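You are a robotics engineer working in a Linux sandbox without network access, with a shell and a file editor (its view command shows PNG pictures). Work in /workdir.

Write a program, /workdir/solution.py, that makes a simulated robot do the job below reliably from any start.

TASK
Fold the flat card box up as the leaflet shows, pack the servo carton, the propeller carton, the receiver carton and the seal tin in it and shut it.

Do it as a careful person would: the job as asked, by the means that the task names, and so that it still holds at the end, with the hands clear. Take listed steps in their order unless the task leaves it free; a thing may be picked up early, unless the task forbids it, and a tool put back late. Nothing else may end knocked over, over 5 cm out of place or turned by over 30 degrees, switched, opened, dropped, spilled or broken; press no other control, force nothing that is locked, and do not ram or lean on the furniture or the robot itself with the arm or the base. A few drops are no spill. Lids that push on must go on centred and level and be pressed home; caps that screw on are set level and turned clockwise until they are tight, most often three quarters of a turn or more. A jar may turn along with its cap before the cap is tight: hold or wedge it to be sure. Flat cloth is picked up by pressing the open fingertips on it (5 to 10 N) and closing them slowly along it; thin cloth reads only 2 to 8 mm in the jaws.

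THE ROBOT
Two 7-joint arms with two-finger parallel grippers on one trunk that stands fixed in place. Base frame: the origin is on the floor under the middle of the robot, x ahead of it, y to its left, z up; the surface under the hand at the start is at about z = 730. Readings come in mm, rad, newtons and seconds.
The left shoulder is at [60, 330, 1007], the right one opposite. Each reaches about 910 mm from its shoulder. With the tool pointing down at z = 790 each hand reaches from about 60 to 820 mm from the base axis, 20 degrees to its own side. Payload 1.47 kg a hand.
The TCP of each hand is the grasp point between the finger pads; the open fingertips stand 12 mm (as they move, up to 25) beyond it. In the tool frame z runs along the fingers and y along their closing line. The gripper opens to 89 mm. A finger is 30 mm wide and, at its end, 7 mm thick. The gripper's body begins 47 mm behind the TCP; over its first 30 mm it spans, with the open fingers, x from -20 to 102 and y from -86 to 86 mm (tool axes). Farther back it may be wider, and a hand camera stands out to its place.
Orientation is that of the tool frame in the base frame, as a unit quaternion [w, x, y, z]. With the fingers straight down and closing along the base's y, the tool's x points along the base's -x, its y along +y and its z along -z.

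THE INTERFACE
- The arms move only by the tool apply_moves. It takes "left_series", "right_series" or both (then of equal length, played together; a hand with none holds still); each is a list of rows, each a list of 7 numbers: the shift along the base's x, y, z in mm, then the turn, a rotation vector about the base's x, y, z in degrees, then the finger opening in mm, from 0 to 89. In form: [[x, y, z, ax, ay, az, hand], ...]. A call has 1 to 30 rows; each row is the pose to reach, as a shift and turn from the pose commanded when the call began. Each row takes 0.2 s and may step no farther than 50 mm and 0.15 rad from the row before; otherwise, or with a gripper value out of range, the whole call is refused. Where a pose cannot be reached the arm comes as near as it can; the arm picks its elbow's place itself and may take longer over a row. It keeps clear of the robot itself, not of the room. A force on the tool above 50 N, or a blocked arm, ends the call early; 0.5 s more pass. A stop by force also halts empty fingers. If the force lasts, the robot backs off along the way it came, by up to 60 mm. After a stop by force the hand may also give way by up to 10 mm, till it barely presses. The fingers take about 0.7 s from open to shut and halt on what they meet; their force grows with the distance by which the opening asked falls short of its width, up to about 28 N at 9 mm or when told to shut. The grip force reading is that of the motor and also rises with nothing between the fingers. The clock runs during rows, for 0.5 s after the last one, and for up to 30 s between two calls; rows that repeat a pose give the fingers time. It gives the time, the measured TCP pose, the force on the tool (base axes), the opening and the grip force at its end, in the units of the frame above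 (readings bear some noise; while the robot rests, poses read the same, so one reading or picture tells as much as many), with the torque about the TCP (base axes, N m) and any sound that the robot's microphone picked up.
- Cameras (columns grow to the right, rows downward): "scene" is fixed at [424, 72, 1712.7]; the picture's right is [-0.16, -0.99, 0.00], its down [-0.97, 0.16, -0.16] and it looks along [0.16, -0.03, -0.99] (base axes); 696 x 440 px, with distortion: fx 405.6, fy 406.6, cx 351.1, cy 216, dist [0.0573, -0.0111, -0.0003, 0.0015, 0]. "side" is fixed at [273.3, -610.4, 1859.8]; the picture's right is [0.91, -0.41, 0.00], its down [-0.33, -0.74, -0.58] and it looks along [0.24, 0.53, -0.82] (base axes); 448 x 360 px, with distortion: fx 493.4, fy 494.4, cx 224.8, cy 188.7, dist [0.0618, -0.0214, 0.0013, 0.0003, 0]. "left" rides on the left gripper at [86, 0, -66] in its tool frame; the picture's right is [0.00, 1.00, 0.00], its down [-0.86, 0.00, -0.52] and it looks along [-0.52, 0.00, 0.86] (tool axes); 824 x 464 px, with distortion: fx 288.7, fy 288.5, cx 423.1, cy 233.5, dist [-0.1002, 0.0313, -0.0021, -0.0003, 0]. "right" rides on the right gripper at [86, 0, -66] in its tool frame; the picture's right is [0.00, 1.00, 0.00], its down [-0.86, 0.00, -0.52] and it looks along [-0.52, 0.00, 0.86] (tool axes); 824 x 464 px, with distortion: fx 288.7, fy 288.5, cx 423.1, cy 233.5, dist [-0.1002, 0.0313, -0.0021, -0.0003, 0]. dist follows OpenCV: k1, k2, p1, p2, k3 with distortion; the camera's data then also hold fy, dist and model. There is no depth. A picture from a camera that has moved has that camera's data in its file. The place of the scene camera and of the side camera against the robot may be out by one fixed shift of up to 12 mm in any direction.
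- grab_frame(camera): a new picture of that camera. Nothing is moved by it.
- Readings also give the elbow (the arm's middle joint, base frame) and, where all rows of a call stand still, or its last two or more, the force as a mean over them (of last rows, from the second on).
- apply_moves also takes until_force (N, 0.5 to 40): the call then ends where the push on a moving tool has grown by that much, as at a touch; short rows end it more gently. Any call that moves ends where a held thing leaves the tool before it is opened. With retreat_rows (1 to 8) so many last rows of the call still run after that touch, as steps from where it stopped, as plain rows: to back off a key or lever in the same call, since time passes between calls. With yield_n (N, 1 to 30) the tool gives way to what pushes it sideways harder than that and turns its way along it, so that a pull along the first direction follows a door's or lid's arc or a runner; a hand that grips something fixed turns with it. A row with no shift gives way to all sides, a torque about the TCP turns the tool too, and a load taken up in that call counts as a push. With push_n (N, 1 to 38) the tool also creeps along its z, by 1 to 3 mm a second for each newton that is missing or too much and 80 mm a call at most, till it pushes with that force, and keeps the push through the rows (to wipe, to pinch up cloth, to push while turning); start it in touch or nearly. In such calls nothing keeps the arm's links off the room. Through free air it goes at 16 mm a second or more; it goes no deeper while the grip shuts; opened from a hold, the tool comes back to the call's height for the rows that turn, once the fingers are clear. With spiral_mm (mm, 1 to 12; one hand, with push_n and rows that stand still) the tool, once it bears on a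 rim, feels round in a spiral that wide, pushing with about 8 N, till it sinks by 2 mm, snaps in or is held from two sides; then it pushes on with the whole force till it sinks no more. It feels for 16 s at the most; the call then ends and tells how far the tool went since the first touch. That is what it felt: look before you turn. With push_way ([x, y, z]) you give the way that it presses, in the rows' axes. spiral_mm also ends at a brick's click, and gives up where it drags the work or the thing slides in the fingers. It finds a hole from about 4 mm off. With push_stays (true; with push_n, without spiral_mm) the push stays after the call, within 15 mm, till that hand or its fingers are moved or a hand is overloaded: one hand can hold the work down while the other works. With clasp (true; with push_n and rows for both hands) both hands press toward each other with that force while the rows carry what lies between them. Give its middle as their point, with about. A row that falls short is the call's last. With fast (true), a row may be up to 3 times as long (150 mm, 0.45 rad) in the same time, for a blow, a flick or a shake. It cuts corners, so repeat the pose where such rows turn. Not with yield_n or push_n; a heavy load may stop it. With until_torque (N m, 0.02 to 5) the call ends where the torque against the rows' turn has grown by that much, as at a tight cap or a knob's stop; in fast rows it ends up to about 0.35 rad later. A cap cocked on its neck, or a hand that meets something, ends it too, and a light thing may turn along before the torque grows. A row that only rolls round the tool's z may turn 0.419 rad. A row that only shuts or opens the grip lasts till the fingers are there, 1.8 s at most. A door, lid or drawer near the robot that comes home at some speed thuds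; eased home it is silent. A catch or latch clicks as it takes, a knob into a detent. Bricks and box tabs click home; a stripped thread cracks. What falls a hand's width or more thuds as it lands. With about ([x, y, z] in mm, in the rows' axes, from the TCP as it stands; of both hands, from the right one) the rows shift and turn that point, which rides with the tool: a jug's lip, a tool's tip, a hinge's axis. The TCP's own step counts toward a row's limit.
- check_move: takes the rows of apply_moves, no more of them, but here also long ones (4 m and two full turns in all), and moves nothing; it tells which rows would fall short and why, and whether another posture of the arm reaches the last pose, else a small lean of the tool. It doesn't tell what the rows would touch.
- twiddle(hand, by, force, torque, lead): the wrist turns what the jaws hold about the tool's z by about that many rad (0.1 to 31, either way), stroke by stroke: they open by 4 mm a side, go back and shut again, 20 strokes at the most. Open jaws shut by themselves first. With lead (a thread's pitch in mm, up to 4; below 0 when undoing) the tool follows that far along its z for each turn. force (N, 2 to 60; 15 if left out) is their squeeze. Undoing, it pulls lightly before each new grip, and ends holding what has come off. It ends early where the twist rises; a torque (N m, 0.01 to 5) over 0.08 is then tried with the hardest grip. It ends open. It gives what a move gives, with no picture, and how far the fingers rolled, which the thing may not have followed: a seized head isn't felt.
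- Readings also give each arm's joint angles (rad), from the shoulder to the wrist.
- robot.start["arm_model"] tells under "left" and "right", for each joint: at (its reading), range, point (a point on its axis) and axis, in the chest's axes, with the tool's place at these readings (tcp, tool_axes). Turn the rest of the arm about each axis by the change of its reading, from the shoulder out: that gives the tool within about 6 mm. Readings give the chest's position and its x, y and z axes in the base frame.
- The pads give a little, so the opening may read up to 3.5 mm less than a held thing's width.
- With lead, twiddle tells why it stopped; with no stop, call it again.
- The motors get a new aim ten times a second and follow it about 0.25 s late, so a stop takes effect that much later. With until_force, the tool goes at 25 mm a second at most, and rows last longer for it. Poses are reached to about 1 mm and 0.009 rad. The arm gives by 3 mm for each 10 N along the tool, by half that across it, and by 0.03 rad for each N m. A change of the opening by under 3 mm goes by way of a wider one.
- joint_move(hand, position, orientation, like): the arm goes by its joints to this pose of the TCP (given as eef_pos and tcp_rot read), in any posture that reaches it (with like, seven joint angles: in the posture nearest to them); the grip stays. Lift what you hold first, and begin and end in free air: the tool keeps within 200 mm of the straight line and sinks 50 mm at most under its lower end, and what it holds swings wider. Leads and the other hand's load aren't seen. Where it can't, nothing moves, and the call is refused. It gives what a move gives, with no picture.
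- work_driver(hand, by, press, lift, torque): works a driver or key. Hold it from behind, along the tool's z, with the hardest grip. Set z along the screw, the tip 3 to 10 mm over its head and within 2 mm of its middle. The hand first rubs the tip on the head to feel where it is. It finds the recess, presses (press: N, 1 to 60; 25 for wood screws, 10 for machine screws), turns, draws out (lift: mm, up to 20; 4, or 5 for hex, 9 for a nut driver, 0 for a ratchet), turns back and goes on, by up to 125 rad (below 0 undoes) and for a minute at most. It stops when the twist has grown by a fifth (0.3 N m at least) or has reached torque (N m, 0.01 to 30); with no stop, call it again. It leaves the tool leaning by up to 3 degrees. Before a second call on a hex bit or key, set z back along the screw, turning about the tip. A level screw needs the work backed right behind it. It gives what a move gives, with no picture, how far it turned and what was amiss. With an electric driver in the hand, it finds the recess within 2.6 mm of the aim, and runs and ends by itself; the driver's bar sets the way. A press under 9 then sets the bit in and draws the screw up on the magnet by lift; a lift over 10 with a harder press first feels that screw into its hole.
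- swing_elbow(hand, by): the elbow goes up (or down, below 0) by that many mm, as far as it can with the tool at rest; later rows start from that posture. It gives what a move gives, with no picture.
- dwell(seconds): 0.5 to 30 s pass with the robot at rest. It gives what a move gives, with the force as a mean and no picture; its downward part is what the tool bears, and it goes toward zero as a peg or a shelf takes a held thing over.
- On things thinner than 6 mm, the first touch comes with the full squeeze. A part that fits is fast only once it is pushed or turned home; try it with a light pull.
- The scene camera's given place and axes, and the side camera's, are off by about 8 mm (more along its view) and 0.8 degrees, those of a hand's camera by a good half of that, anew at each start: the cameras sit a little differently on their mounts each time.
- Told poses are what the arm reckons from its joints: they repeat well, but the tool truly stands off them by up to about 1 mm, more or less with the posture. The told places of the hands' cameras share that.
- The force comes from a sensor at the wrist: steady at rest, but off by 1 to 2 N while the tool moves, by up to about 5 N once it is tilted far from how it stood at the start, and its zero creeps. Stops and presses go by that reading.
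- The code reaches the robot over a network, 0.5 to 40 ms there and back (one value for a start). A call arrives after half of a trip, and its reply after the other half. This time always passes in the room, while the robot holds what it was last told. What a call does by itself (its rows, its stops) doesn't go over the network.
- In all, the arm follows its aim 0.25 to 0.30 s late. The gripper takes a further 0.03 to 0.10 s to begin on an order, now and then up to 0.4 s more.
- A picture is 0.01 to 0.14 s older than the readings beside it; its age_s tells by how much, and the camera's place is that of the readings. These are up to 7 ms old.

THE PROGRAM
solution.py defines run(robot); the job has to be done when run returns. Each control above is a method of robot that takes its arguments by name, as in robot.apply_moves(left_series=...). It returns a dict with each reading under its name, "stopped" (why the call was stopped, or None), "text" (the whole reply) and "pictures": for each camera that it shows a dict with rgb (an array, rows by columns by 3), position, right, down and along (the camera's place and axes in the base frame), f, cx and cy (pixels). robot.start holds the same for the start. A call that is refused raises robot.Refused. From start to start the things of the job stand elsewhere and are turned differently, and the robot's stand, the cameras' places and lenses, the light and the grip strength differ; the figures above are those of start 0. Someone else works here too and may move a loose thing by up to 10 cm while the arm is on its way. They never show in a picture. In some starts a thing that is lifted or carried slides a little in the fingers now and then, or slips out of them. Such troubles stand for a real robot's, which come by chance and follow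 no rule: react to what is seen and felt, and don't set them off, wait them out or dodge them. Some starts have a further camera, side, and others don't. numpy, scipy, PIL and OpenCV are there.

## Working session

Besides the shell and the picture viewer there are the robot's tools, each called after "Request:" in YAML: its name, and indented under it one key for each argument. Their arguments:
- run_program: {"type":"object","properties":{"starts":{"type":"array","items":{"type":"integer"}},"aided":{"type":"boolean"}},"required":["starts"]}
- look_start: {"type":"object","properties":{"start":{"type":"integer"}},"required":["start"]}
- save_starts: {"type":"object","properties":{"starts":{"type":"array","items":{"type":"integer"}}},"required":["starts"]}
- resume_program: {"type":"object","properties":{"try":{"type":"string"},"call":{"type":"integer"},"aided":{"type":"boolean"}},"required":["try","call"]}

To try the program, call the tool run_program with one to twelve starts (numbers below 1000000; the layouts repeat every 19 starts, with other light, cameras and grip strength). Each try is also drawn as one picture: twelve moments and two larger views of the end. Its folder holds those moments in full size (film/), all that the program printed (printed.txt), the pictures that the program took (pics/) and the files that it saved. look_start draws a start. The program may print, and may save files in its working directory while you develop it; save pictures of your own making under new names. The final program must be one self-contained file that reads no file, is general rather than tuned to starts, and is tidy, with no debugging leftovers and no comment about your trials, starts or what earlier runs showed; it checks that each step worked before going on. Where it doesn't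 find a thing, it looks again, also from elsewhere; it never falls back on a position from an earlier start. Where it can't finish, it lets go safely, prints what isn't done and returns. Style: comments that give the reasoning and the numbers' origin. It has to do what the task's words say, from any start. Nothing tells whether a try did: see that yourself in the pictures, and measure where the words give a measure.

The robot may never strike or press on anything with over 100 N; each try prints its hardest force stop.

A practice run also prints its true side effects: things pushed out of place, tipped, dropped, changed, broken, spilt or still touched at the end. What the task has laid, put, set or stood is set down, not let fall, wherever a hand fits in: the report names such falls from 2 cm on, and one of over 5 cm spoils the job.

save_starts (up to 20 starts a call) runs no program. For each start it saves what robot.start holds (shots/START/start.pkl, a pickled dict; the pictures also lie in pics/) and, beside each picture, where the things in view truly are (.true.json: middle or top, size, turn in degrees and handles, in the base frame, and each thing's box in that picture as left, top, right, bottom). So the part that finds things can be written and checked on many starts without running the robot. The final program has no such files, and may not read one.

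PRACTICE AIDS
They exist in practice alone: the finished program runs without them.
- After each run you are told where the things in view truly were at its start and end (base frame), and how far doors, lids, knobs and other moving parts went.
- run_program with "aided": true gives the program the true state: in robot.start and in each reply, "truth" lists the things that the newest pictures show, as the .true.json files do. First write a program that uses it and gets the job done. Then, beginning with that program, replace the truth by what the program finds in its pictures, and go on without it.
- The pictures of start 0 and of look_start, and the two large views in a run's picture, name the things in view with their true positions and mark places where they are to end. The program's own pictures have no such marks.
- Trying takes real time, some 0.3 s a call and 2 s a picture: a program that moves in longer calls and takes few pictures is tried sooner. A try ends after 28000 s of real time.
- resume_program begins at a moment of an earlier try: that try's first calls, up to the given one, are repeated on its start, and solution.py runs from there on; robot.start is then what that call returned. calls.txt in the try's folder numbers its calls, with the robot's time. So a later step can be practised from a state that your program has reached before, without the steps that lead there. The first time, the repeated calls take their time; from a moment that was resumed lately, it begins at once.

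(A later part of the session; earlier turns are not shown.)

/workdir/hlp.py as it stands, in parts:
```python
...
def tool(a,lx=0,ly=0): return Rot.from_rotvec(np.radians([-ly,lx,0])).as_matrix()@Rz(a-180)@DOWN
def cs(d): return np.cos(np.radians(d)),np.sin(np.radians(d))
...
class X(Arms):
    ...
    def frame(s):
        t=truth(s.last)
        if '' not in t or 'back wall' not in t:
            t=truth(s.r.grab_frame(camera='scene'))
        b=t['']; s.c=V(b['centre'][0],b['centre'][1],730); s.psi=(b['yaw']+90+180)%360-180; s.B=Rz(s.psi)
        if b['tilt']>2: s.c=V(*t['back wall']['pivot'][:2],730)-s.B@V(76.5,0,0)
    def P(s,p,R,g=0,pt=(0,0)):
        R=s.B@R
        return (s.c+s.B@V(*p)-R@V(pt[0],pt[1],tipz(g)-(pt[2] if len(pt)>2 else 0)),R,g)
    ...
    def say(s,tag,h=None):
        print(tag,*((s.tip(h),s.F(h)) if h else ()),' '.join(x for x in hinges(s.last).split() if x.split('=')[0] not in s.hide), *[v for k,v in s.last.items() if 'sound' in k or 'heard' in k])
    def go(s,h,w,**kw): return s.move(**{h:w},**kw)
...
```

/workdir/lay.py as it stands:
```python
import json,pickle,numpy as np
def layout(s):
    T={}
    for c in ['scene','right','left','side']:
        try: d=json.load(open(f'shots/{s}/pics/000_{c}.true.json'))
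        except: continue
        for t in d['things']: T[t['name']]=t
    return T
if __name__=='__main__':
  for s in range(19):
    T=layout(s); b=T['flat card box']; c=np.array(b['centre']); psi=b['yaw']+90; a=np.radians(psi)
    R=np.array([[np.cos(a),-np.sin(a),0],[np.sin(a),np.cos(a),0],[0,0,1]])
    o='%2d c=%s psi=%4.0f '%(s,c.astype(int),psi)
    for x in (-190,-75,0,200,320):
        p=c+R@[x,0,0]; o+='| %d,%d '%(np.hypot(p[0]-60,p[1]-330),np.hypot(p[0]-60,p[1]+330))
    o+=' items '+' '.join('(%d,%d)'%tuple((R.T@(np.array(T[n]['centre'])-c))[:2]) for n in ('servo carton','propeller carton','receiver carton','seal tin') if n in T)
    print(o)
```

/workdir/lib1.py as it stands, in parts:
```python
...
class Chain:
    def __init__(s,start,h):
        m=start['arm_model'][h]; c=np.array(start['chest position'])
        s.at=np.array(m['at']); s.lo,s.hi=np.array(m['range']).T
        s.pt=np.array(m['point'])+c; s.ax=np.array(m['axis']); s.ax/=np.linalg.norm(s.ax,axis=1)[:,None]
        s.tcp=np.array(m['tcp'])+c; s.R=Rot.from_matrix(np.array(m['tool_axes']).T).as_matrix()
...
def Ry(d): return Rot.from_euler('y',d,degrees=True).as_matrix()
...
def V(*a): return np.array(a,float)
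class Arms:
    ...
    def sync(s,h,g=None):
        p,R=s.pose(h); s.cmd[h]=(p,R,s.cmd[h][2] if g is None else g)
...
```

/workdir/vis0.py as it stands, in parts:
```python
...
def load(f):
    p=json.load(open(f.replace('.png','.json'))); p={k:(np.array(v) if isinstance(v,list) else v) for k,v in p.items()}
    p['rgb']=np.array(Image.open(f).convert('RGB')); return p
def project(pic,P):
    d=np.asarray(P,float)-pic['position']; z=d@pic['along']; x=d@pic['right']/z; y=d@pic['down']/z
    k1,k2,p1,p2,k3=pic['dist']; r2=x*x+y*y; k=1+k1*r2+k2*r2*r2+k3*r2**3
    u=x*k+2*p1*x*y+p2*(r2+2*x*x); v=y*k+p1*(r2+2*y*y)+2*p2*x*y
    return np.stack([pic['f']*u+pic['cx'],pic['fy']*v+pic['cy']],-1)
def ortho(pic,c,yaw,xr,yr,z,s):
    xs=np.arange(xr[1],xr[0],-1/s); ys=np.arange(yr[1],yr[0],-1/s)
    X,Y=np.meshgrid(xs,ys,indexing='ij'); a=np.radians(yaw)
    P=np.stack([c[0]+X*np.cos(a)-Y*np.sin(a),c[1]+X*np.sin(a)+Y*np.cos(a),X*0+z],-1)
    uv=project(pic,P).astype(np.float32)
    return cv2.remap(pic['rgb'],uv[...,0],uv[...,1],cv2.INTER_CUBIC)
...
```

```bash
cd /workdir; head -8 runs/032_start0/printed.txt; grep dwell runs/032_start0/calls.txt | tail -2; cat > exp.py <<'E'
def run(robot):
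    A=X(robot); A.sync('left',0); A.sync('right',0); A.frame(); A.hide=('LFE','RFE','FW','WT','IW','LBE','RBE'); w='left'; o='right'
    def end(bw,ld,r):
        c,n=cs(bw); h=V(76.5+48.4*c,1.5+48.4*n); c,n=cs(bw+ld); return h+r*V(c,n),V(n,-c)
    def at(bw,ld,off=0,r=55):
        p,N=end(bw,ld,r); p=p+(1.5+off)*N
        return A.P((p[0],0,p[1]),tool(0),0,(-15,0))
    RH=Ry(-20)@tool(180)
    def H(x,z,y=0): return A.P((x,y,z),RH,0,(15,0))
    A.say('start',w)
    for c in (84,87,90): A.go(w,at(90,c),step=3,hold=2); A.say(c,w)
    A.go(o,[H(-60,100),H(-60,62)],hold=1)
    for z in (56,53,51,49): A.go(o,H(-60,z),step=2,hold=2); A.say(z,o)
    A.go(w,at(90,90,60),step=10,hold=2); A.say('off',w)
    A.last=robot.dwell(seconds=10)
    for z in (52,55,60,120): A.go(o,H(-60,z),step=5,hold=2); A.say(z,o)
    A.go(o,A.P((-120,0,130),RH))
    for k in range(3): A.last=robot.dwell(seconds=30); A.say('later')
    robot.grab_frame(camera='left');robot.grab_frame(camera='right')
E
cat lib1.py hlp.py f_lid.py f_pack.py exp.py > solution.py
```

```text
edge -0.4 0.2 [322.4 -10.    0.9] [10.4 -2.3  0.7] [433, 110, 781] 5.0 t40 RW=98 FL=1 BW=40 LW=98
in [321.3  -8.    2.7] [16.2 -1.9  0. ] [433, 108, 781] 6.0 t40 RW=98 FL=4 BW=40 LW=98
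s1 [311.5  -7.8  27.2] [11.7 -0.2  5. ] [432, 108, 781] 6.0 t40 RW=98 FL=43 BW=40 LW=98
rel [332.3  -9.9  34. ] [ 0.9 -1.   0.1] [432, 108, 781] 6.0 t40 RW=98 FL=17 BW=40 LW=98
s2 [303.2 -10.1  23.4] [ 4.3 -2.4 -0.4] [432, 108, 781] 6.0 t40 FL=59 RW=98 BW=40 LW=98
over [256.6  38.5  28.5] [ 0.8 -2.2  8.1] [432, 109, 781] 6.0 t40 RW=98 FL=120 LW=97 BW=40
set [297.1  40.2  28.7] [ 1.5 -1.3  1.7] [433, 109, 781] 6.0 t40 RW=98 FL=60 BW=40 LW=97
STOP stopped in row 4 (right hand): the held thing left the tool; the commanded pose is now the measured one
231 648.6 s dwell
236 677.5 s dwell
```

Request:
resume_program:
  try: "032_start0"
  call: 224
  aided: true

```text
start 0: the program ran to its end; ended at 748 s after 20 calls; force stops 0; side effects: none; picture: runs/033_start0/film.png
truly, at the start (base frame, mm): flat card box middle [508.0, 117.0, 731.0], turned -85.0 degrees; servo carton middle [469.0, -164.0, 740.0], turned -42.0 degrees; flat card box inside top [510.0, 117.0, 733.0], turned -85.0 degrees; propeller carton middle [607.0, -109.0, 739.0], turned -103.0 degrees; receiver carton middle [793.0, -35.0, 739.0], turned 106.0 degrees; seal tin middle [678.0, -80.0, 739.0], turned 170.0 degrees; flat card box left side middle [498.0, 225.0, 731.0], turned to 0.0 degrees (shut 90.0, open 0.0); flat card box left front ear middle [396.0, 216.0, 731.0], turned to -0.0 degrees (shut 90.0, open 0.0); flat card box left back ear middle [598.0, 234.0, 731.0], turned to 0.0 degrees (shut 90.0, open 0.0); flat card box front wall middle [408.0, 108.0, 731.0], turned to -0.0 degrees (shut 90.0, open 0.0); blue test plug middle [537.0, 367.0, 736.0], turned 90.0 degrees; flat card box back wall middle [608.0, 126.0, 731.0], turned to -0.0 degrees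 (shut 90.0, open 0.0); flat card box wall top middle [380.0, 106.0, 731.0], turned to -0.0 degrees (shut 90.0, open 0.0); blue test lead middle [442.0, 391.0, 733.0]; flat card box inner wall middle [353.0, 103.0, 731.0], turned to 0.0 degrees (shut 90.0, open 0.0); blue test plug middle [537.0, 413.0, 736.0], turned 90.0 degrees
truly, at the end (base frame, mm): flat card box middle [417.0, 105.0, 731.0], turned -86.0 degrees; servo carton middle [469.0, -164.0, 740.0], turned -42.0 degrees; propeller carton middle [607.0, -109.0, 739.0], turned -103.0 degrees; receiver carton middle [793.0, -35.0, 739.0], turned 106.0 degrees; seal tin middle [678.0, -80.0, 739.0], turned 170.0 degrees; flat card box lid middle [424.0, 105.0, 780.0], turned to 92.5 degrees (shut 90.0, open 0.0); flat card box wall top middle [343.0, 100.0, 780.0], turned to 81.9 degrees (shut 90.0, open 0.0); flat card box back wall middle [494.0, 110.0, 756.0], turned to 87.4 degrees (shut 90.0, open 0.0); flat card box left back ear middle [486.0, 167.0, 756.0], turned to 89.4 degrees (shut 90.0, open 0.0); flat card box right back ear middle [494.0, 53.0, 756.0], turned to 89.4 degrees (shut 90.0, open 0.0); flat card box left lid wing middle [416.0, 182.0, 761.0], turned to 97.3 degrees (shut 90.0, open 0.0); flat card box right lid wing middle [426.0, 28.0, 761.0], turned to 95.2 degrees (shut 90.0, open 0.0); flat card box front wall middle [340.0, 100.0, 756.0], turned to 89.5 degrees (shut 90.0, open 0.0); flat card box lid flap middle [352.0, 100.0, 760.0], turned to 87.1 degrees (shut 90.0, open 0.0); flat card box inner wall middle [347.0, 100.0, 757.0], turned to 97.1 degrees (shut 90.0, open 0.0); flat card box left side middle [411.0, 189.0, 756.0], turned to 89.4 degrees (shut 90.0, open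 0.0)
truly, parts that move: flat card box left side turns from 90 (shut) to 0 (open) degrees: 0 at the start, 0 to 89.5 on the way, 89.4 at the end; flat card box left front ear turns from 90 (shut) to 0 (open) degrees: -0 at the start, -0 to -0 on the way, -0 at the end; flat card box left back ear turns from 90 (shut) to 0 (open) degrees: 0 at the start, 0 to 90 on the way, 89.4 at the end; flat card box front wall turns from 90 (shut) to 0 (open) degrees: -0 at the start, -0 to 89.5 on the way, 89.5 at the end; flat card box back wall turns from 90 (shut) to 0 (open) degrees: -0 at the start, -0 to 90.5 on the way, 87.4 at the end; flat card box wall top turns from 90 (shut) to 0 (open) degrees: -0 at the start, -0 to 81.9 on the way, 81.9 at the end; flat card box inner wall turns from 90 (shut) to 0 (open) degrees: 0 at the start, 0 to 97.1 on the way, 97.1 at the end; flat card box right lid wing turns from 90 (shut) to 0 (open) degrees: 97.6 at the start, 95.2 to 97.6 on the way, 95.2 at the end
start [38.5  0.3 61.5] [ 1.5 -1.3  3.3] [417, 105, 731] 4.0 t0 LID=79 BW=90 FL=96 RW=95 LW=97 RS=89 LS=89
84 [37.1 -0.6 56.8] [ 1.3 -1.1  2.6] [417, 105, 731] 4.0 t0 LID=84 BW=89 RW=95 LW=97 FL=94 RS=89 LS=89
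87 [36.4 -0.8 54. ] [ 1.7 -1.4  2.5] [417, 105, 731] 4.0 t0 LID=87 BW=89 RW=95 LW=97 FL=92 RS=89 LS=89
90 [36.5 -0.6 51. ] [ 0.4 -1.1  3.1] [417, 105, 731] 4.0 t0 LID=90 BW=89 RW=95 LW=97 RS=89 LS=89 FL=90
56 [-45.8  -0.5  61.2] [0.  0.3 0.4] [417, 105, 731] 4.0 t0 LID=91 FL=89 BW=89 RW=95 LW=97 RS=89 LS=89
53 [-45.9  -0.2  58. ] [0.  0.3 0.3] [417, 105, 731] 4.0 t0 LID=91 FL=89 BW=89 RW=95 LW=97 RS=89 LS=89
51 [-46.2  -0.5  56. ] [-0.   0.3  0.5] [417, 105, 731] 4.0 t0 LID=91 FL=89 BW=89 RW=95 LW=97 RS=89 LS=89
49 [-45.4  -0.4  54.1] [0.2 0.3 1.1] [417, 105, 731] 4.0 t0 LID=92 FL=88 BW=89 RW=95 LW=97 RS=89 LS=89
off [ 36.2   0.  110.6] [ 0.9 -1.2  0.5] [417, 105, 731] 4.0 t0 FL=88 LID=92 LW=97 RW=95 RS=89 LS=89 BW=89
52 [-45.5  -0.2  57.3] [0.  0.2 0.4] [417, 105, 731] 4.0 t0 FL=87 LID=92 RW=95 LW=97 RS=89 LS=89 BW=87
55 [-45.7  -0.4  60.2] [-0.1  0.2  0.3] [417, 105, 731] 4.0 t0 FL=87 LID=92 RW=95 LW=97 RS=89 LS=89 BW=87
60 [-45.6  -0.5  64.7] [0.  0.2 0.4] [417, 105, 731] 4.0 t0 FL=87 LID=92 RW=95 LW=97 BW=87 RS=89 LS=89
120 [-46.2  -0.3 125. ] [-0.1  0.2  0.4] [417, 105, 731] 4.0 t0 LID=92 BW=87 FL=87 LW=97 RW=95 LS=89 RS=89
later [417, 105, 731] 4.0 t0 LID=92 BW=87 LW=97 RW=95 FL=87 LS=89 RS=89
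later [417, 105, 731] 4.0 t0 LID=92 BW=87 LW=97 RW=95 FL=87 LS=89 RS=89
later [417, 105, 731] 4.0 t0 LID=92 BW=87 LW=97 RW=95 FL=87 LS=89 RS=89
```

```bash
cd /workdir; cat > /tmp/room.py <<'E'
import sys,json; sys.path.insert(0,'/workdir')
import numpy as np
from lay import layout
import glob
for s in range(19):
    T=layout(s); b=T['flat card box']; c=np.array(b['centre'][:2]); psi=b['yaw']+90
    pl=[]
    for f in glob.glob(f'shots/{s}/pics/*.true.json'):
        pl+=[(t['name'],t['centre']) for t in json.load(open(f))['things'] if 'plug' in t['name'] or 'leaf' in t['name']]
    bl=[p for n,p in pl if n=='blue test plug']
    if not bl: print(s,c,psi,sorted(set((n,tuple(p)) for n,p in pl))[:2]); continue
    p=min(bl,key=lambda p:p[1]); C=np.array([p[0]-222,p[1]-71])
    print('%2d C=%s c-C=%s c=%s psi=%3.0f'%(s,C,c-C,c,psi),len(set(map(tuple,bl))),'items-C',[tuple(int(v) for v in np.array(T[n]['centre'][:2])-C) for n in ('servo carton','propeller carton','receiver carton','seal tin')])
E
python3 /tmp/room.py
```

```text
 0 C=[315. 296.] c-C=[ 193. -179.] c=[508. 117.] psi=  5 2 items-C [(154, -460), (292, -405), (478, -331), (363, -376)]
 1 C=[215. 346.] c-C=[ 164. -161.] c=[379. 185.] psi= 25 1 items-C [(218, -348), (466, -320), (240, -450), (353, -421)]
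2 [426.  51.] -25.0 []
 3 C=[265. 196.] c-C=[ 134. -168.] c=[399.  28.] psi= -9 2 items-C [(119, -421), (173, -352), (286, -391), (447, -345)]
4 [508. 176.] -15.0 []
 5 C=[215. 296.] c-C=[ 209. -140.] c=[424. 156.] psi= 15 1 items-C [(67, -454), (191, -354), (380, -296), (346, -380)]
6 [447. 163.] -6.0 []
 7 C=[265. 196.] c-C=[ 233. -121.] c=[498.  75.] psi=-13 1 items-C [(111, -453), (157, -313), (219, -307), (367, -392)]
 8 C=[215. 296.] c-C=[ 188. -157.] c=[403. 139.] psi=-16 2 items-C [(130, -410), (213, -442), (59, -321), (370, -412)]
 9 C=[265. 196.] c-C=[ 241. -138.] c=[506.  58.] psi=-26 1 items-C [(188, -470), (250, -389), (84, -402), (439, -424)]
10 [430.  57.] 28.0 []
11 C=[215. 396.] c-C=[ 128. -160.] c=[343. 236.] psi=  0 2 items-C [(50, -349), (217, -398), (323, -379), (409, -392)]
12 C=[215. 296.] c-C=[ 174. -131.] c=[389. 165.] psi= -8 1 items-C [(71, -450), (169, -326), (199, -421), (350, -387)]
13 C=[215. 346.] c-C=[ 139. -149.] c=[354. 197.] psi= -6 1 items-C [(95, -454), (345, -373), (219, -425), (434, -295)]
14 [382. 152.] -8.0 []
15 C=[265. 396.] c-C=[ 232. -127.] c=[497. 269.] psi=-17 2 items-C [(46, -279), (133, -421), (430, -399), (225, -361)]
16 C=[265. 246.] c-C=[ 206. -156.] c=[471.  90.] psi=  9 2 items-C [(135, -356), (331, -426), (389, -299), (272, -340)]
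17 C=[315. 346.] c-C=[ 250. -206.] c=[565. 140.] psi= 13 1 items-C [(44, -283), (482, -391), (117, -485), (319, -392)]
18 C=[215. 396.] c-C=[ 147. -158.] c=[362. 238.] psi=  4 2 items-C [(59, -412), (182, -396), (433, -375), (303, -404)]
```

```bash
cd /workdir; cat > /tmp/col.py <<'E'
import sys,json,os; sys.path.insert(0,'/workdir')
from vis0 import *
from lay import layout
np.set_printoptions(precision=2,suppress=True,linewidth=220)
from collections import defaultdict
D=defaultdict(list)
for s in range(19):
    T=layout(s); b=T['flat card box']; c=np.array(b['centre']); a=np.radians(b['yaw']+90)
    R=np.array([[np.cos(a),-np.sin(a),0],[np.sin(a),np.cos(a),0],[0,0,1]])
    for cam in ('left','right','scene'):
        pic=load(f'shots/{s}/pics/000_{cam}.png'); im=pic['rgb'].astype(float)+2
        def samp(P):
            P=np.array(P); ok=(P-pic['position'])@pic['along']>30; uv=project(pic,P[ok]).round().astype(int)
            ok=(uv[:,0]>=0)&(uv[:,1]>=0)&(uv[:,0]<im.shape[1])&(uv[:,1]<im.shape[0]); return im[uv[ok,1],uv[ok,0]]
        tb=samp([(x,y,730) for x in range(330,760,10) for y in range(-200,c[1].astype(int)-150+1,10)])
        if len(tb)<60: continue
        tb=tb[tb.sum(1)>np.percentile(tb.sum(1),40)]; w=np.median(tb,0)
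        D['white'].append(np.r_[np.log(w[0]/w[1]),np.log(w[2]/w[1]),np.log(w[1]/255)])
        def add(n,P,k):
            v=samp(P)
            if len(v)<k*len(P): return
            v=v/w; f=np.c_[np.log(v[:,0]/v[:,1]),np.log(v[:,2]/v[:,1]),np.log(v.max(1))]; D[n+' '+cam[0].replace('r','l')].append(np.median(f,0))
        add('card',[c+R@[x,y,2] for x in range(-100,200,10) for y in range(-70,70,10)],0.3)
        for n in ('servo carton','propeller carton','receiver carton','seal tin'):
            p=np.array(T[n]['centre'])+[0,0,9]
            add(n,[p+[16*np.cos(t),16*np.sin(t),0] for t in np.arange(0,6.28,0.2)],0.99)
for n,v in sorted(D.items()): v=np.array(v); print('%-20s'%n,len(v),*np.percentile(v,[0,20,50,80,100],axis=0).T)
import pickle
st=pickle.load(open('shots/0/start.pkl','rb')); print(st.keys()); print(st['arm_model']['left']); print({k:v for k,v in st['pictures']['left'].items() if k!='rgb'})
E
python3 /tmp/col.py
```

```text
card l               37 [0.15 0.16 0.16 0.17 0.18] [-0.25 -0.24 -0.23 -0.23 -0.23] [-0.29 -0.28 -0.23 -0.18 -0.15]
card s               19 [0.16 0.16 0.16 0.17 0.18] [-0.29 -0.25 -0.23 -0.23 -0.22] [-0.58 -0.28 -0.25 -0.19 -0.16]
propeller carton l   32 [-0.02  0.18  0.19  0.19  0.2 ] [-1.22 -1.17 -1.11 -1.02  0.05] [-1.52  0.    0.03  0.09  0.17]
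propeller carton s   19 [0.11 0.18 0.18 0.19 0.2 ] [-1.09 -1.03 -0.98 -0.83 -0.35] [-0.24 -0.06 -0.03  0.04  0.07]
receiver carton l    36 [-0.01  0.64  0.86  0.94  1.  ] [-0.07 -0.05 -0.04 -0.02  0.02] [-1.63 -0.18 -0.14 -0.1   0.  ]
receiver carton s    19 [-0.    0.24  0.51  0.8   0.86] [-0.06 -0.03 -0.02 -0.    0.01] [-0.3  -0.23 -0.18 -0.14 -0.06]
seal tin l           38 [-0.77 -0.72 -0.63 -0.43 -0.15] [-0.38 -0.38 -0.34 -0.24 -0.08] [-0.7  -0.62 -0.59 -0.53 -0.04]
seal tin s           19 [-0.65 -0.52 -0.24 -0.13 -0.01] [-0.35 -0.27 -0.17 -0.06 -0.  ] [-1.16 -0.58 -0.47 -0.27 -0.09]
servo carton l       24 [-0.5  -0.49 -0.42 -0.32 -0.12] [0.23 0.44 0.51 0.53 0.54] [-0.36 -0.3  -0.22 -0.14 -0.09]
servo carton s       19 [-0.41 -0.36 -0.27 -0.08 -0.04] [0.09 0.15 0.38 0.44 0.49] [-0.92 -0.41 -0.23 -0.15 -0.02]
white                57 [-0.06 -0.01  0.01  0.05  0.14] [-0.12 -0.07 -0.04 -0.02  0.03] [-0.61 -0.5  -0.44 -0.34 -0.  ]
dict_keys(['stopped', 'text', 't', 'left_eef_pos', 'left_tcp_rot', 'left_contact_force', 'left_moment', 'left_gripper_width', 'left_finger_force', 'left_joint angles', 'left_elbow', 'right_eef_pos', 'right_tcp_rot', 'right_contact_force', 'right_moment', 'right_gripper_width', 'right_finger_force', 'right_joint angles', 'right_elbow', 'chest position', 'chest axes', 'pictures', 'arm_model'])
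{'at': [1.66627, -0.44523, -1.23901, 2.07851, -0.44611, 1.24843, -2.53055], 'range': [[-3.05433, 3.05433], [-2.02458, 2.05949], [-3.05433, 3.05433], [-0.05236, 3.15905], [-3.05433, 3.05433], [-1.65806, 3.10669], [-3.05433, 3.05433]], 'point': [[60.0, 330.0, 0.0], [60.0, 330.0, 0.0], [72.0, 455.6, 264.4], [120.0, 435.5, 271.8], [423.6, 264.2, 229.9], [423.6, 264.2, 229.9], [486.1, 220.8, 132.9]], 'axis': [[0.0, 0.0, -1.0], [0.9955, -0.0953, 0.0], [-0.041, -0.4288, -0.9025], [0.4055, 0.8184, -0.4073], [-0.778, 0.5429, 0.3162], [0.5728, 0.8197, 0.0023], [-0.0018, -0.0015, 1.0]], 'slides': [False, False, False, False, False, False, False], 'tcp': [486.4, 221.1, -16.9], 'tool_axes': [[-1.0, -0.001, -0.0018], [-0.001, 1.0, 0.0015], [0.0018, 0.0015, -1.0]]}
{'position': array([ 399.1,  221.1, 1056. ]), 'right': array([-0.,  1.,  0.]), 'down': array([ 0.86, -0.  ,  0.52]), 'along': array([ 0.52,  0.  , -0.86]), 'f': 288.7, 'cx': 423.1, 'cy': 233.5, 'fy': 288.5, 'dist': array([-0.1 ,  0.03, -0.  , -0.  ,  0.  ]), 'model': 'radial', 'age_s': 0.067}
```

```bash
cd /workdir; for r in 016 018 019; do echo == $r; sed -n '/^def run/,$p' runs/${r}_start0/solution.py | cut -c1-200; cut -c1-130 runs/${r}_start0/printed.txt | sed 's/[LR][BF]E=[0-9]* //g; s/[LR]S=[0-9]* //g' | tail -22; done
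cat > /tmp/o.py <<'E'
import sys; sys.path.insert(0,'/workdir')
from vis0 import *
ims=[]
for s in (2,6,10,14):
    im=np.hstack([ortho(load(f'shots/{s}/pics/000_{c}.png'),(0,0),0,(130,900),(-250,420),730,0.5) for c in ('left',)]).copy()
    for x in range(200,900,100): im[int((900-x)*.5),::5]=(255,0,0)
    for y in range(-200,420,100): im[::5,int((420-y)*.5)]=(255,0,0) if y else (0,0,255)
    ims.append(im)
Image.fromarray(np.hstack(ims)).save('pics/a.png')
E
python3 /tmp/o.py
```

```text
== 016
def run(robot):
    A=X(robot); A.frame()
    A.move(right=([500,-200,950],None,0),left=([480,300,990],None,0))
    A.jmove('left',[480,330,990],Rz(270)@DOWN,[0,0.1,0,1.9,0,1.1,1.6])
    A.jmove('right',[500,-100,950],Rz(90)@DOWN,[0.6,0.1,0,1.9,0,1.1,2.0])
    side(A,'left'); A.go('left',A.up('left')); A.unpress('right'); A.frame()
    side(A,'right'); ears(A,'right'); A.go('right',A.up('right')); A.unpress('left'); A.frame()
    A.move(left=A.P((0,140,110),tool(90)),right=A.P((0,-58,110),tool(-90,0,-15),70,(15,0)))
    A.press('right',(0,-58),tool(-90,0,-15),70,(15,0))
    ears(A,'left'); A.go('left',A.up('left')); A.unpress('right'); A.say('end')
    robot.grab_frame(camera='left');robot.grab_frame(camera='right')
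over [-1.  76.8 27.2] [-2.5  4.7  1.9] [510, 119, 731] 5.0 t0 LFE=-1 LBE=-1  
set [ -0.7 125.8  28.6] [-0.  -0.3 -0.5] [511, 119, 731] 5.0 t0 LFE=-1 LBE=-1  
STOP stopped in row 5 (right hand): the held thing left the tool; the commanded pose is now the measured one
press [-2.7  3.5 11.9] [-6.   3.5 22.2]
edge 0.1 132.5 [  -0.9 -147.2    0.6] [-0.7 -4.5  0.9] [511, 117, 731] 5.0 t0 LBE=-1 LFE=-1  
s1 [   0.7 -138.1   28.2] [ -0.3 -12.4   3.1] [512, 117, 731] 5.0 t0 LBE=-1 LFE=-1  
s2 [  -1.8 -131.7   27.8] [-1.  -5.1 -0.4] [512, 117, 731] 5.0 t0 LBE=-1 LFE=-1  
over [ -1.9 -75.3  27.4] [-0.6 -4.4  1.6] [512, 117, 731] 5.0 t0 LBE=-1 LFE=-1  
set [  -1.4 -125.6   29. ] [ 0.2 -0.  -0.1] [513, 117, 731] 5.0 t0 RFE=-1 LBE=-1 LFE=-1 RBE=-1  
ear [ 48.8 -55.4  27.2] [0.5 0.3 0.2] [513, 117, 731] 5.0 t0 LBE=-1 LFE=-1 RFE=-1  
set [101.7 -70.2  75. ] [ 0.4 -0.3 -0.1] [514, 117, 731] 5.0 t0 LBE=-1 LFE=-1  
ear [-52.7 -55.2  27.4] [-0.4  0.2  0.4] [514, 116, 731] 5.0 t0 LBE=-1 LFE=-1  
set [-105.   -69.9   75.4] [ 0.4 -0.1  0.1] [514, 116, 731] 5.0 t0 LBE=-1 LFE=-1  
STOP stopped in row 4 (left hand): the held thing left the tool; the commanded pose is now the measured one
press [-1.2 -3.1  8.8] [-5.  -6.3 20.9]
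ear [56.4 52.9 33. ] [ 4.8 -0.5  9.4] [513, 129, 731] 3.0 t0 LBE=-13 FW=1 LFE=-13  
set [102.1  68.4  73.7] [ 0.5 -0.   0.1] [521, 132, 731] 1.0 t0 LBE=-4 FW=1  
STOP stopped in row 9 (left hand): the force on the tool passed its limit at 50 N (the readings are from after the stop); the
STOP stopped in row 3 (left hand): the force on the tool passed its limit at 59 N (the readings are from after the stop); the
ear [-108.2  107.    39.7] [-1.4 -0.3  5.3] [526, 129, 734] 1.0 t2 LFE=-4 WT=1 FW=2 BW=-2 LBE=-4  
set [-102.8   69.7   73. ] [0.4 0.3 0. ] [574, 105, 732] -1.0 t0 FW=1 WT=1 LFE=-5 LBE=-5  
end [573, 104, 732] -1.0 t0 FW=1 LFE=-5 WT=1 LBE=-5  
== 018
def run(robot):
    A=X(robot); A.sync('left',70); A.sync('right',0); A.unpress('left'); A.frame()
    A.move(left=A.P((0,140,110),tool(90)),right=A.P((0,-58,110),tool(-90,0,-15),70,(15,0)))
    A.press('right',(0,-58),tool(-90,0,-15),70,(15,0))
    ears(A,'left'); A.go('left',A.up('left')); A.unpress('right'); A.say('end'); A.frame()
    A.move(left=A.P((0,140,130),tool(90)),right=A.P((-120,-120,130),tool(-90),0))
    A.move(left=A.P((45,0,130),tool(0,15),70,(15,0)),right=A.P((-184,0,110),tool(0),0,(15,0)))
    front1(A,'right'); front2(A,'right')
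    A.unpress('left'); A.say('end')
    robot.grab_frame(camera='left');robot.grab_frame(camera='right')
left_contact_force: [-2.5, 1.7, 25.4]
left_mean force: [-2.47, 1.71, 25.36]
left_still pressing with: 25
left_moment: [0.52, -0.07, 0.02]
left_gripper_width: 73.6
left_finger_force: 10.5
left_joint angles: [0.182, 0.682, 0.222, 1.714, -0.047, 0.977, 0.489]
left_elbow: [279.1, 278.1, 1202.0]
right_eef_pos: [438.7, 109.9, 765.6]
right_tcp_rot: [0.003, 0.737, -0.676, 0.001]
right_contact_force: [-0.1, 0.1, 0.0]
right_mean force: [-0.15, 0.12, 0.0]
right_moment: [-0.01, 0.0, 0.01]
right_gripper_width: 0.0
right_finger_force: 23.2
right_joint angles: [1.018, 0.648, -0.18, 1.754, 0.157, 0.761, 2.243]
right_elb
open [-75.   -0.9  10.9] [-0.1  0.2  0. ] [518, 116, 731] 5.0 t0 FW=1 WT=-1 IW=-1  
  short right [ -2.1  -0.4 -48.8] 0.3 row 2 (row 2: the arm would meet the other arm; short by 12.0 mm and 0.0 rad)
up [-75.3  -0.3  71.2] [-0.1  0.1  0.1] [518, 116, 731] 5.0 t0 FW=1 WT=-1 IW=-1  
STOP stopped in row 4 (left hand): the held thing left the tool; the commanded pose is now the measured one
end [517, 116, 731] 5.0 t0 FW=1 WT=-1 IW=-1  
== 019
def run(robot):
    A=X(robot); A.sync('left',70); A.sync('right',0); A.frame(); A.hide=('LBE','RBE')
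    front1(A,'right'); front2(A,'right')
    A.unpress('left'); A.say('end')
    robot.grab_frame(camera='left');robot.grab_frame(camera='right')
left_contact_force: [0.0, 1.0, 24.5]
left_mean force: [0.07, 0.85, 24.28]
left_still pressing with: 25
left_moment: [0.36, -0.07, -0.04]
left_gripper_width: 73.6
left_finger_force: 10.9
left_joint angles: [0.178, 0.684, 0.223, 1.714, -0.045, 0.97, 0.482]
left_elbow: [279.1, 279.1, 1202.1]
right_eef_pos: [451.2, 111.8, 774.9]
right_tcp_rot: [-0.015, 0.736, -0.677, 0.008]
right_contact_force: [10.6, 1.4, 8.6]
right_mean force: [10.28, 1.8, 9.35]
right_moment: [0.33, -0.39, 0.38]
right_gripper_width: 20.0
right_finger_force: 27.9
right_joint angles: [1.014, 0.637, -0.185, 1.752, 0.138, 0.737, 2.251]
right_e
open [-62.4   0.2  20.8] [1.5 0.1 1.9] [520, 116, 731] 5.0 t0 WT=94 IW=57 FW=88 LS=90
  short right [ -0.8   0.1 -56.2] 0.1 row 2 (row 2: the arm would meet the other arm; short by 20.0 mm and 0.0 rad)
up [-74.    0.2  63.8] [-0.3  0.2  0.7] [520, 116, 731] 5.0 t0 IW=38 WT=63 FW=59 LS=81
STOP stopped in row 4 (left hand): the held thing left the tool; the commanded pose is now the measured one
end [520, 116, 731] 5.0 t0 IW=38 WT=62 FW=59 LS=81
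```

View /workdir/pics/a.png

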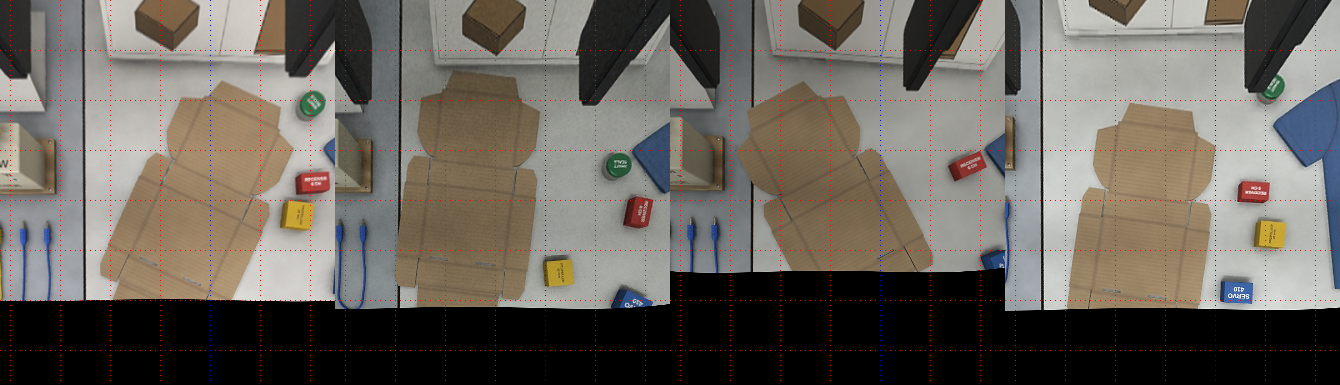

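```bash
cd /workdir; cut -c1-130 runs/019_start0/printed.txt | sed 's/[LR][BF]E=[0-9]* //g; s/[LR]S=[0-9]* //g; s/5.0 t0//' | head -31; for r in 008 009 010 011 012 013 014 015; do echo == $r; sed -n '/^def run/,$p' runs/${r}_start0/solution.py | grep -c . ; grep -c FW runs/${r}_start0/printed.txt; done | tr '\n' ' '
```

```text
table [-202.9   14.4    0.4] [0.  0.2 0. ] [515, 117, 731]  LFE=82
edge [-193.3   15.     0.3] [-4.8 -0.6  1.7] [516, 117, 731]  RFE=82
in [-192.4   15.1    0.2] [-5.7 -0.2  1.5] [516, 117, 731]  RFE=82
arc [-188.3   15.1   25.1] [-5.1 -0.2  0. ] [518, 117, 731]  IW=5 WT=6 FW=8 RFE=82
roll [-187.7   15.5   19. ] [-4.2  0.5  0.4] [518, 116, 731]  IW=6 WT=6 FW=8 RFE=82
yaw [-186.9   13.6   17.8] [-9.5 -1.8  1.4] [520, 116, 731]  IW=6 WT=7 FW=6 RFE=82
arc 12 [-184.7   12.3   26.7] [-2.1  1.3 -0.6] [520, 116, 731]  IW=6 WT=7 FW=11 RFE=82
arc 18 [-177.4   11.9   41.9] [-4.5  0.3  0.3] [520, 116, 731]  IW=10 WT=11 FW=17 RFE=82
arc 24 [-166.5   11.9   56.7] [-6.2 -0.8  2.5] [520, 116, 731]  IW=14 WT=15 FW=24 RFE=82
arc 30 [-151.3   11.9   66.4] [-3.6 -0.2  1.6] [520, 116, 731]  IW=14 WT=33 FW=25 RFE=82
arc 36 [-134.6   11.9   73.5] [-2.7  0.1  1.5] [521, 116, 731]  IW=14 WT=45 FW=30 RFE=82
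arc 42 [-118.7   11.9   76.5] [-3.   0.4  1.6] [521, 116, 731]  IW=13 WT=58 FW=35 RFE=82
arc 48 [-102.6   11.6   76.5] [-2.3  0.5  2. ] [521, 116, 731]  IW=12 WT=69 FW=42 RFE=82
rel [-215.3   13.6   76.1] [ 0.2 -0.3 -0.1] [521, 116, 731]  IW=1 WT=33 FW=18
pre [-213.    -0.4   27.6] [0.2 0.4 0.2] [521, 116, 731]  IW=1 WT=33 FW=18
(25, 16) [-179.     0.    33.3] [-0.1  0.2  0.2] [521, 116, 731]  IW=1 WT=34 FW=18 LFE=82
(45, 25) [-154.7    0.3   61.4] [-0.5  0.5  0. ] [521, 116, 731]  IW=4 WT=44 FW=28 RFE=82
(70, 38) [-110.     0.3   77.2] [-1.5  0.4  0.2] [521, 116, 731]  IW=6 WT=56 FW=49 RFE=82
(90, 50) [-72.5   0.5  70.9] [-1.3  0.4  1. ] [521, 116, 731]  IW=8 WT=64 FW=69 LS=75
(90, 70) [-62.4   0.8  61.8] [-0.1 -0.1  4.2] [521, 116, 731]  IW=11 WT=69 FW=76 LS=77
(90, 90) [-55.7   0.9  51.7] [ 1.  -0.4  6.6] [521, 116, 731]  IW=12 WT=75 FW=82 LS=82
STOP stopped in row 2 (right hand): the held thing left the tool; the commanded pose is now the measured one
(10, 41.9, 42.8, 1.3) [-55.2   0.9  50.7] [-0.6  0.2  1.7] [521, 116, 731]  WT=78 IW=9 FW=84 LS=84
(20, 40.8, 42.4, 1.7) [-54.9   1.   42. ] [-0.1 -1.3  9.1] [521, 116, 731]  WT=82 IW=12 FW=91 LS=89
(30, 38.6, 40.0, 2.3) [-54.4   1.   39. ] [ 0.5 -0.7 10.8] [521, 116, 731]  WT=88 IW=14 FW=91 LS=92
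(40, 35.6, 36.8, 4.0) [-52.8   1.   38.4] [ 2.  -3.4 17.4] [521, 116, 731]  WT=87 IW=19 FW=91 LS=92
STOP stopped in row 4 (right hand): the held thing left the tool; the commanded pose is now the measured one
(50, 31.7, 45.6, 0.3) [-54.5   1.2  34.9] [ 0.6 -3.7 18.7] [521, 116, 731]  WT=82 IW=29 FW=89 LS=89
(60, 27.0, 27.6, 2.1) [-61.2   0.7  21.4] [3.8 2.2 3.2] [521, 116, 731]  WT=98 IW=52 FW=88 LS=90
(70, 21.7, 22.8, 3.1) [-63.    0.7  19.2] [4.4 1.4 4.8] [521, 116, 731]  WT=98 FW=89 IW=61 LS=90
(80, 15.9, 20.4, 10.6) [-61.6   0.6  19.6] [6.5 0.2 8.2] [520, 116, 731]  WT=97 IW=62 FW=89 LS=90
== 008 34 0 == 009 34 0 == 010 37 0 == 011 44 0 == 012 23 0 == 013 43 0 == 014 43 0 == 015 42 0 
```

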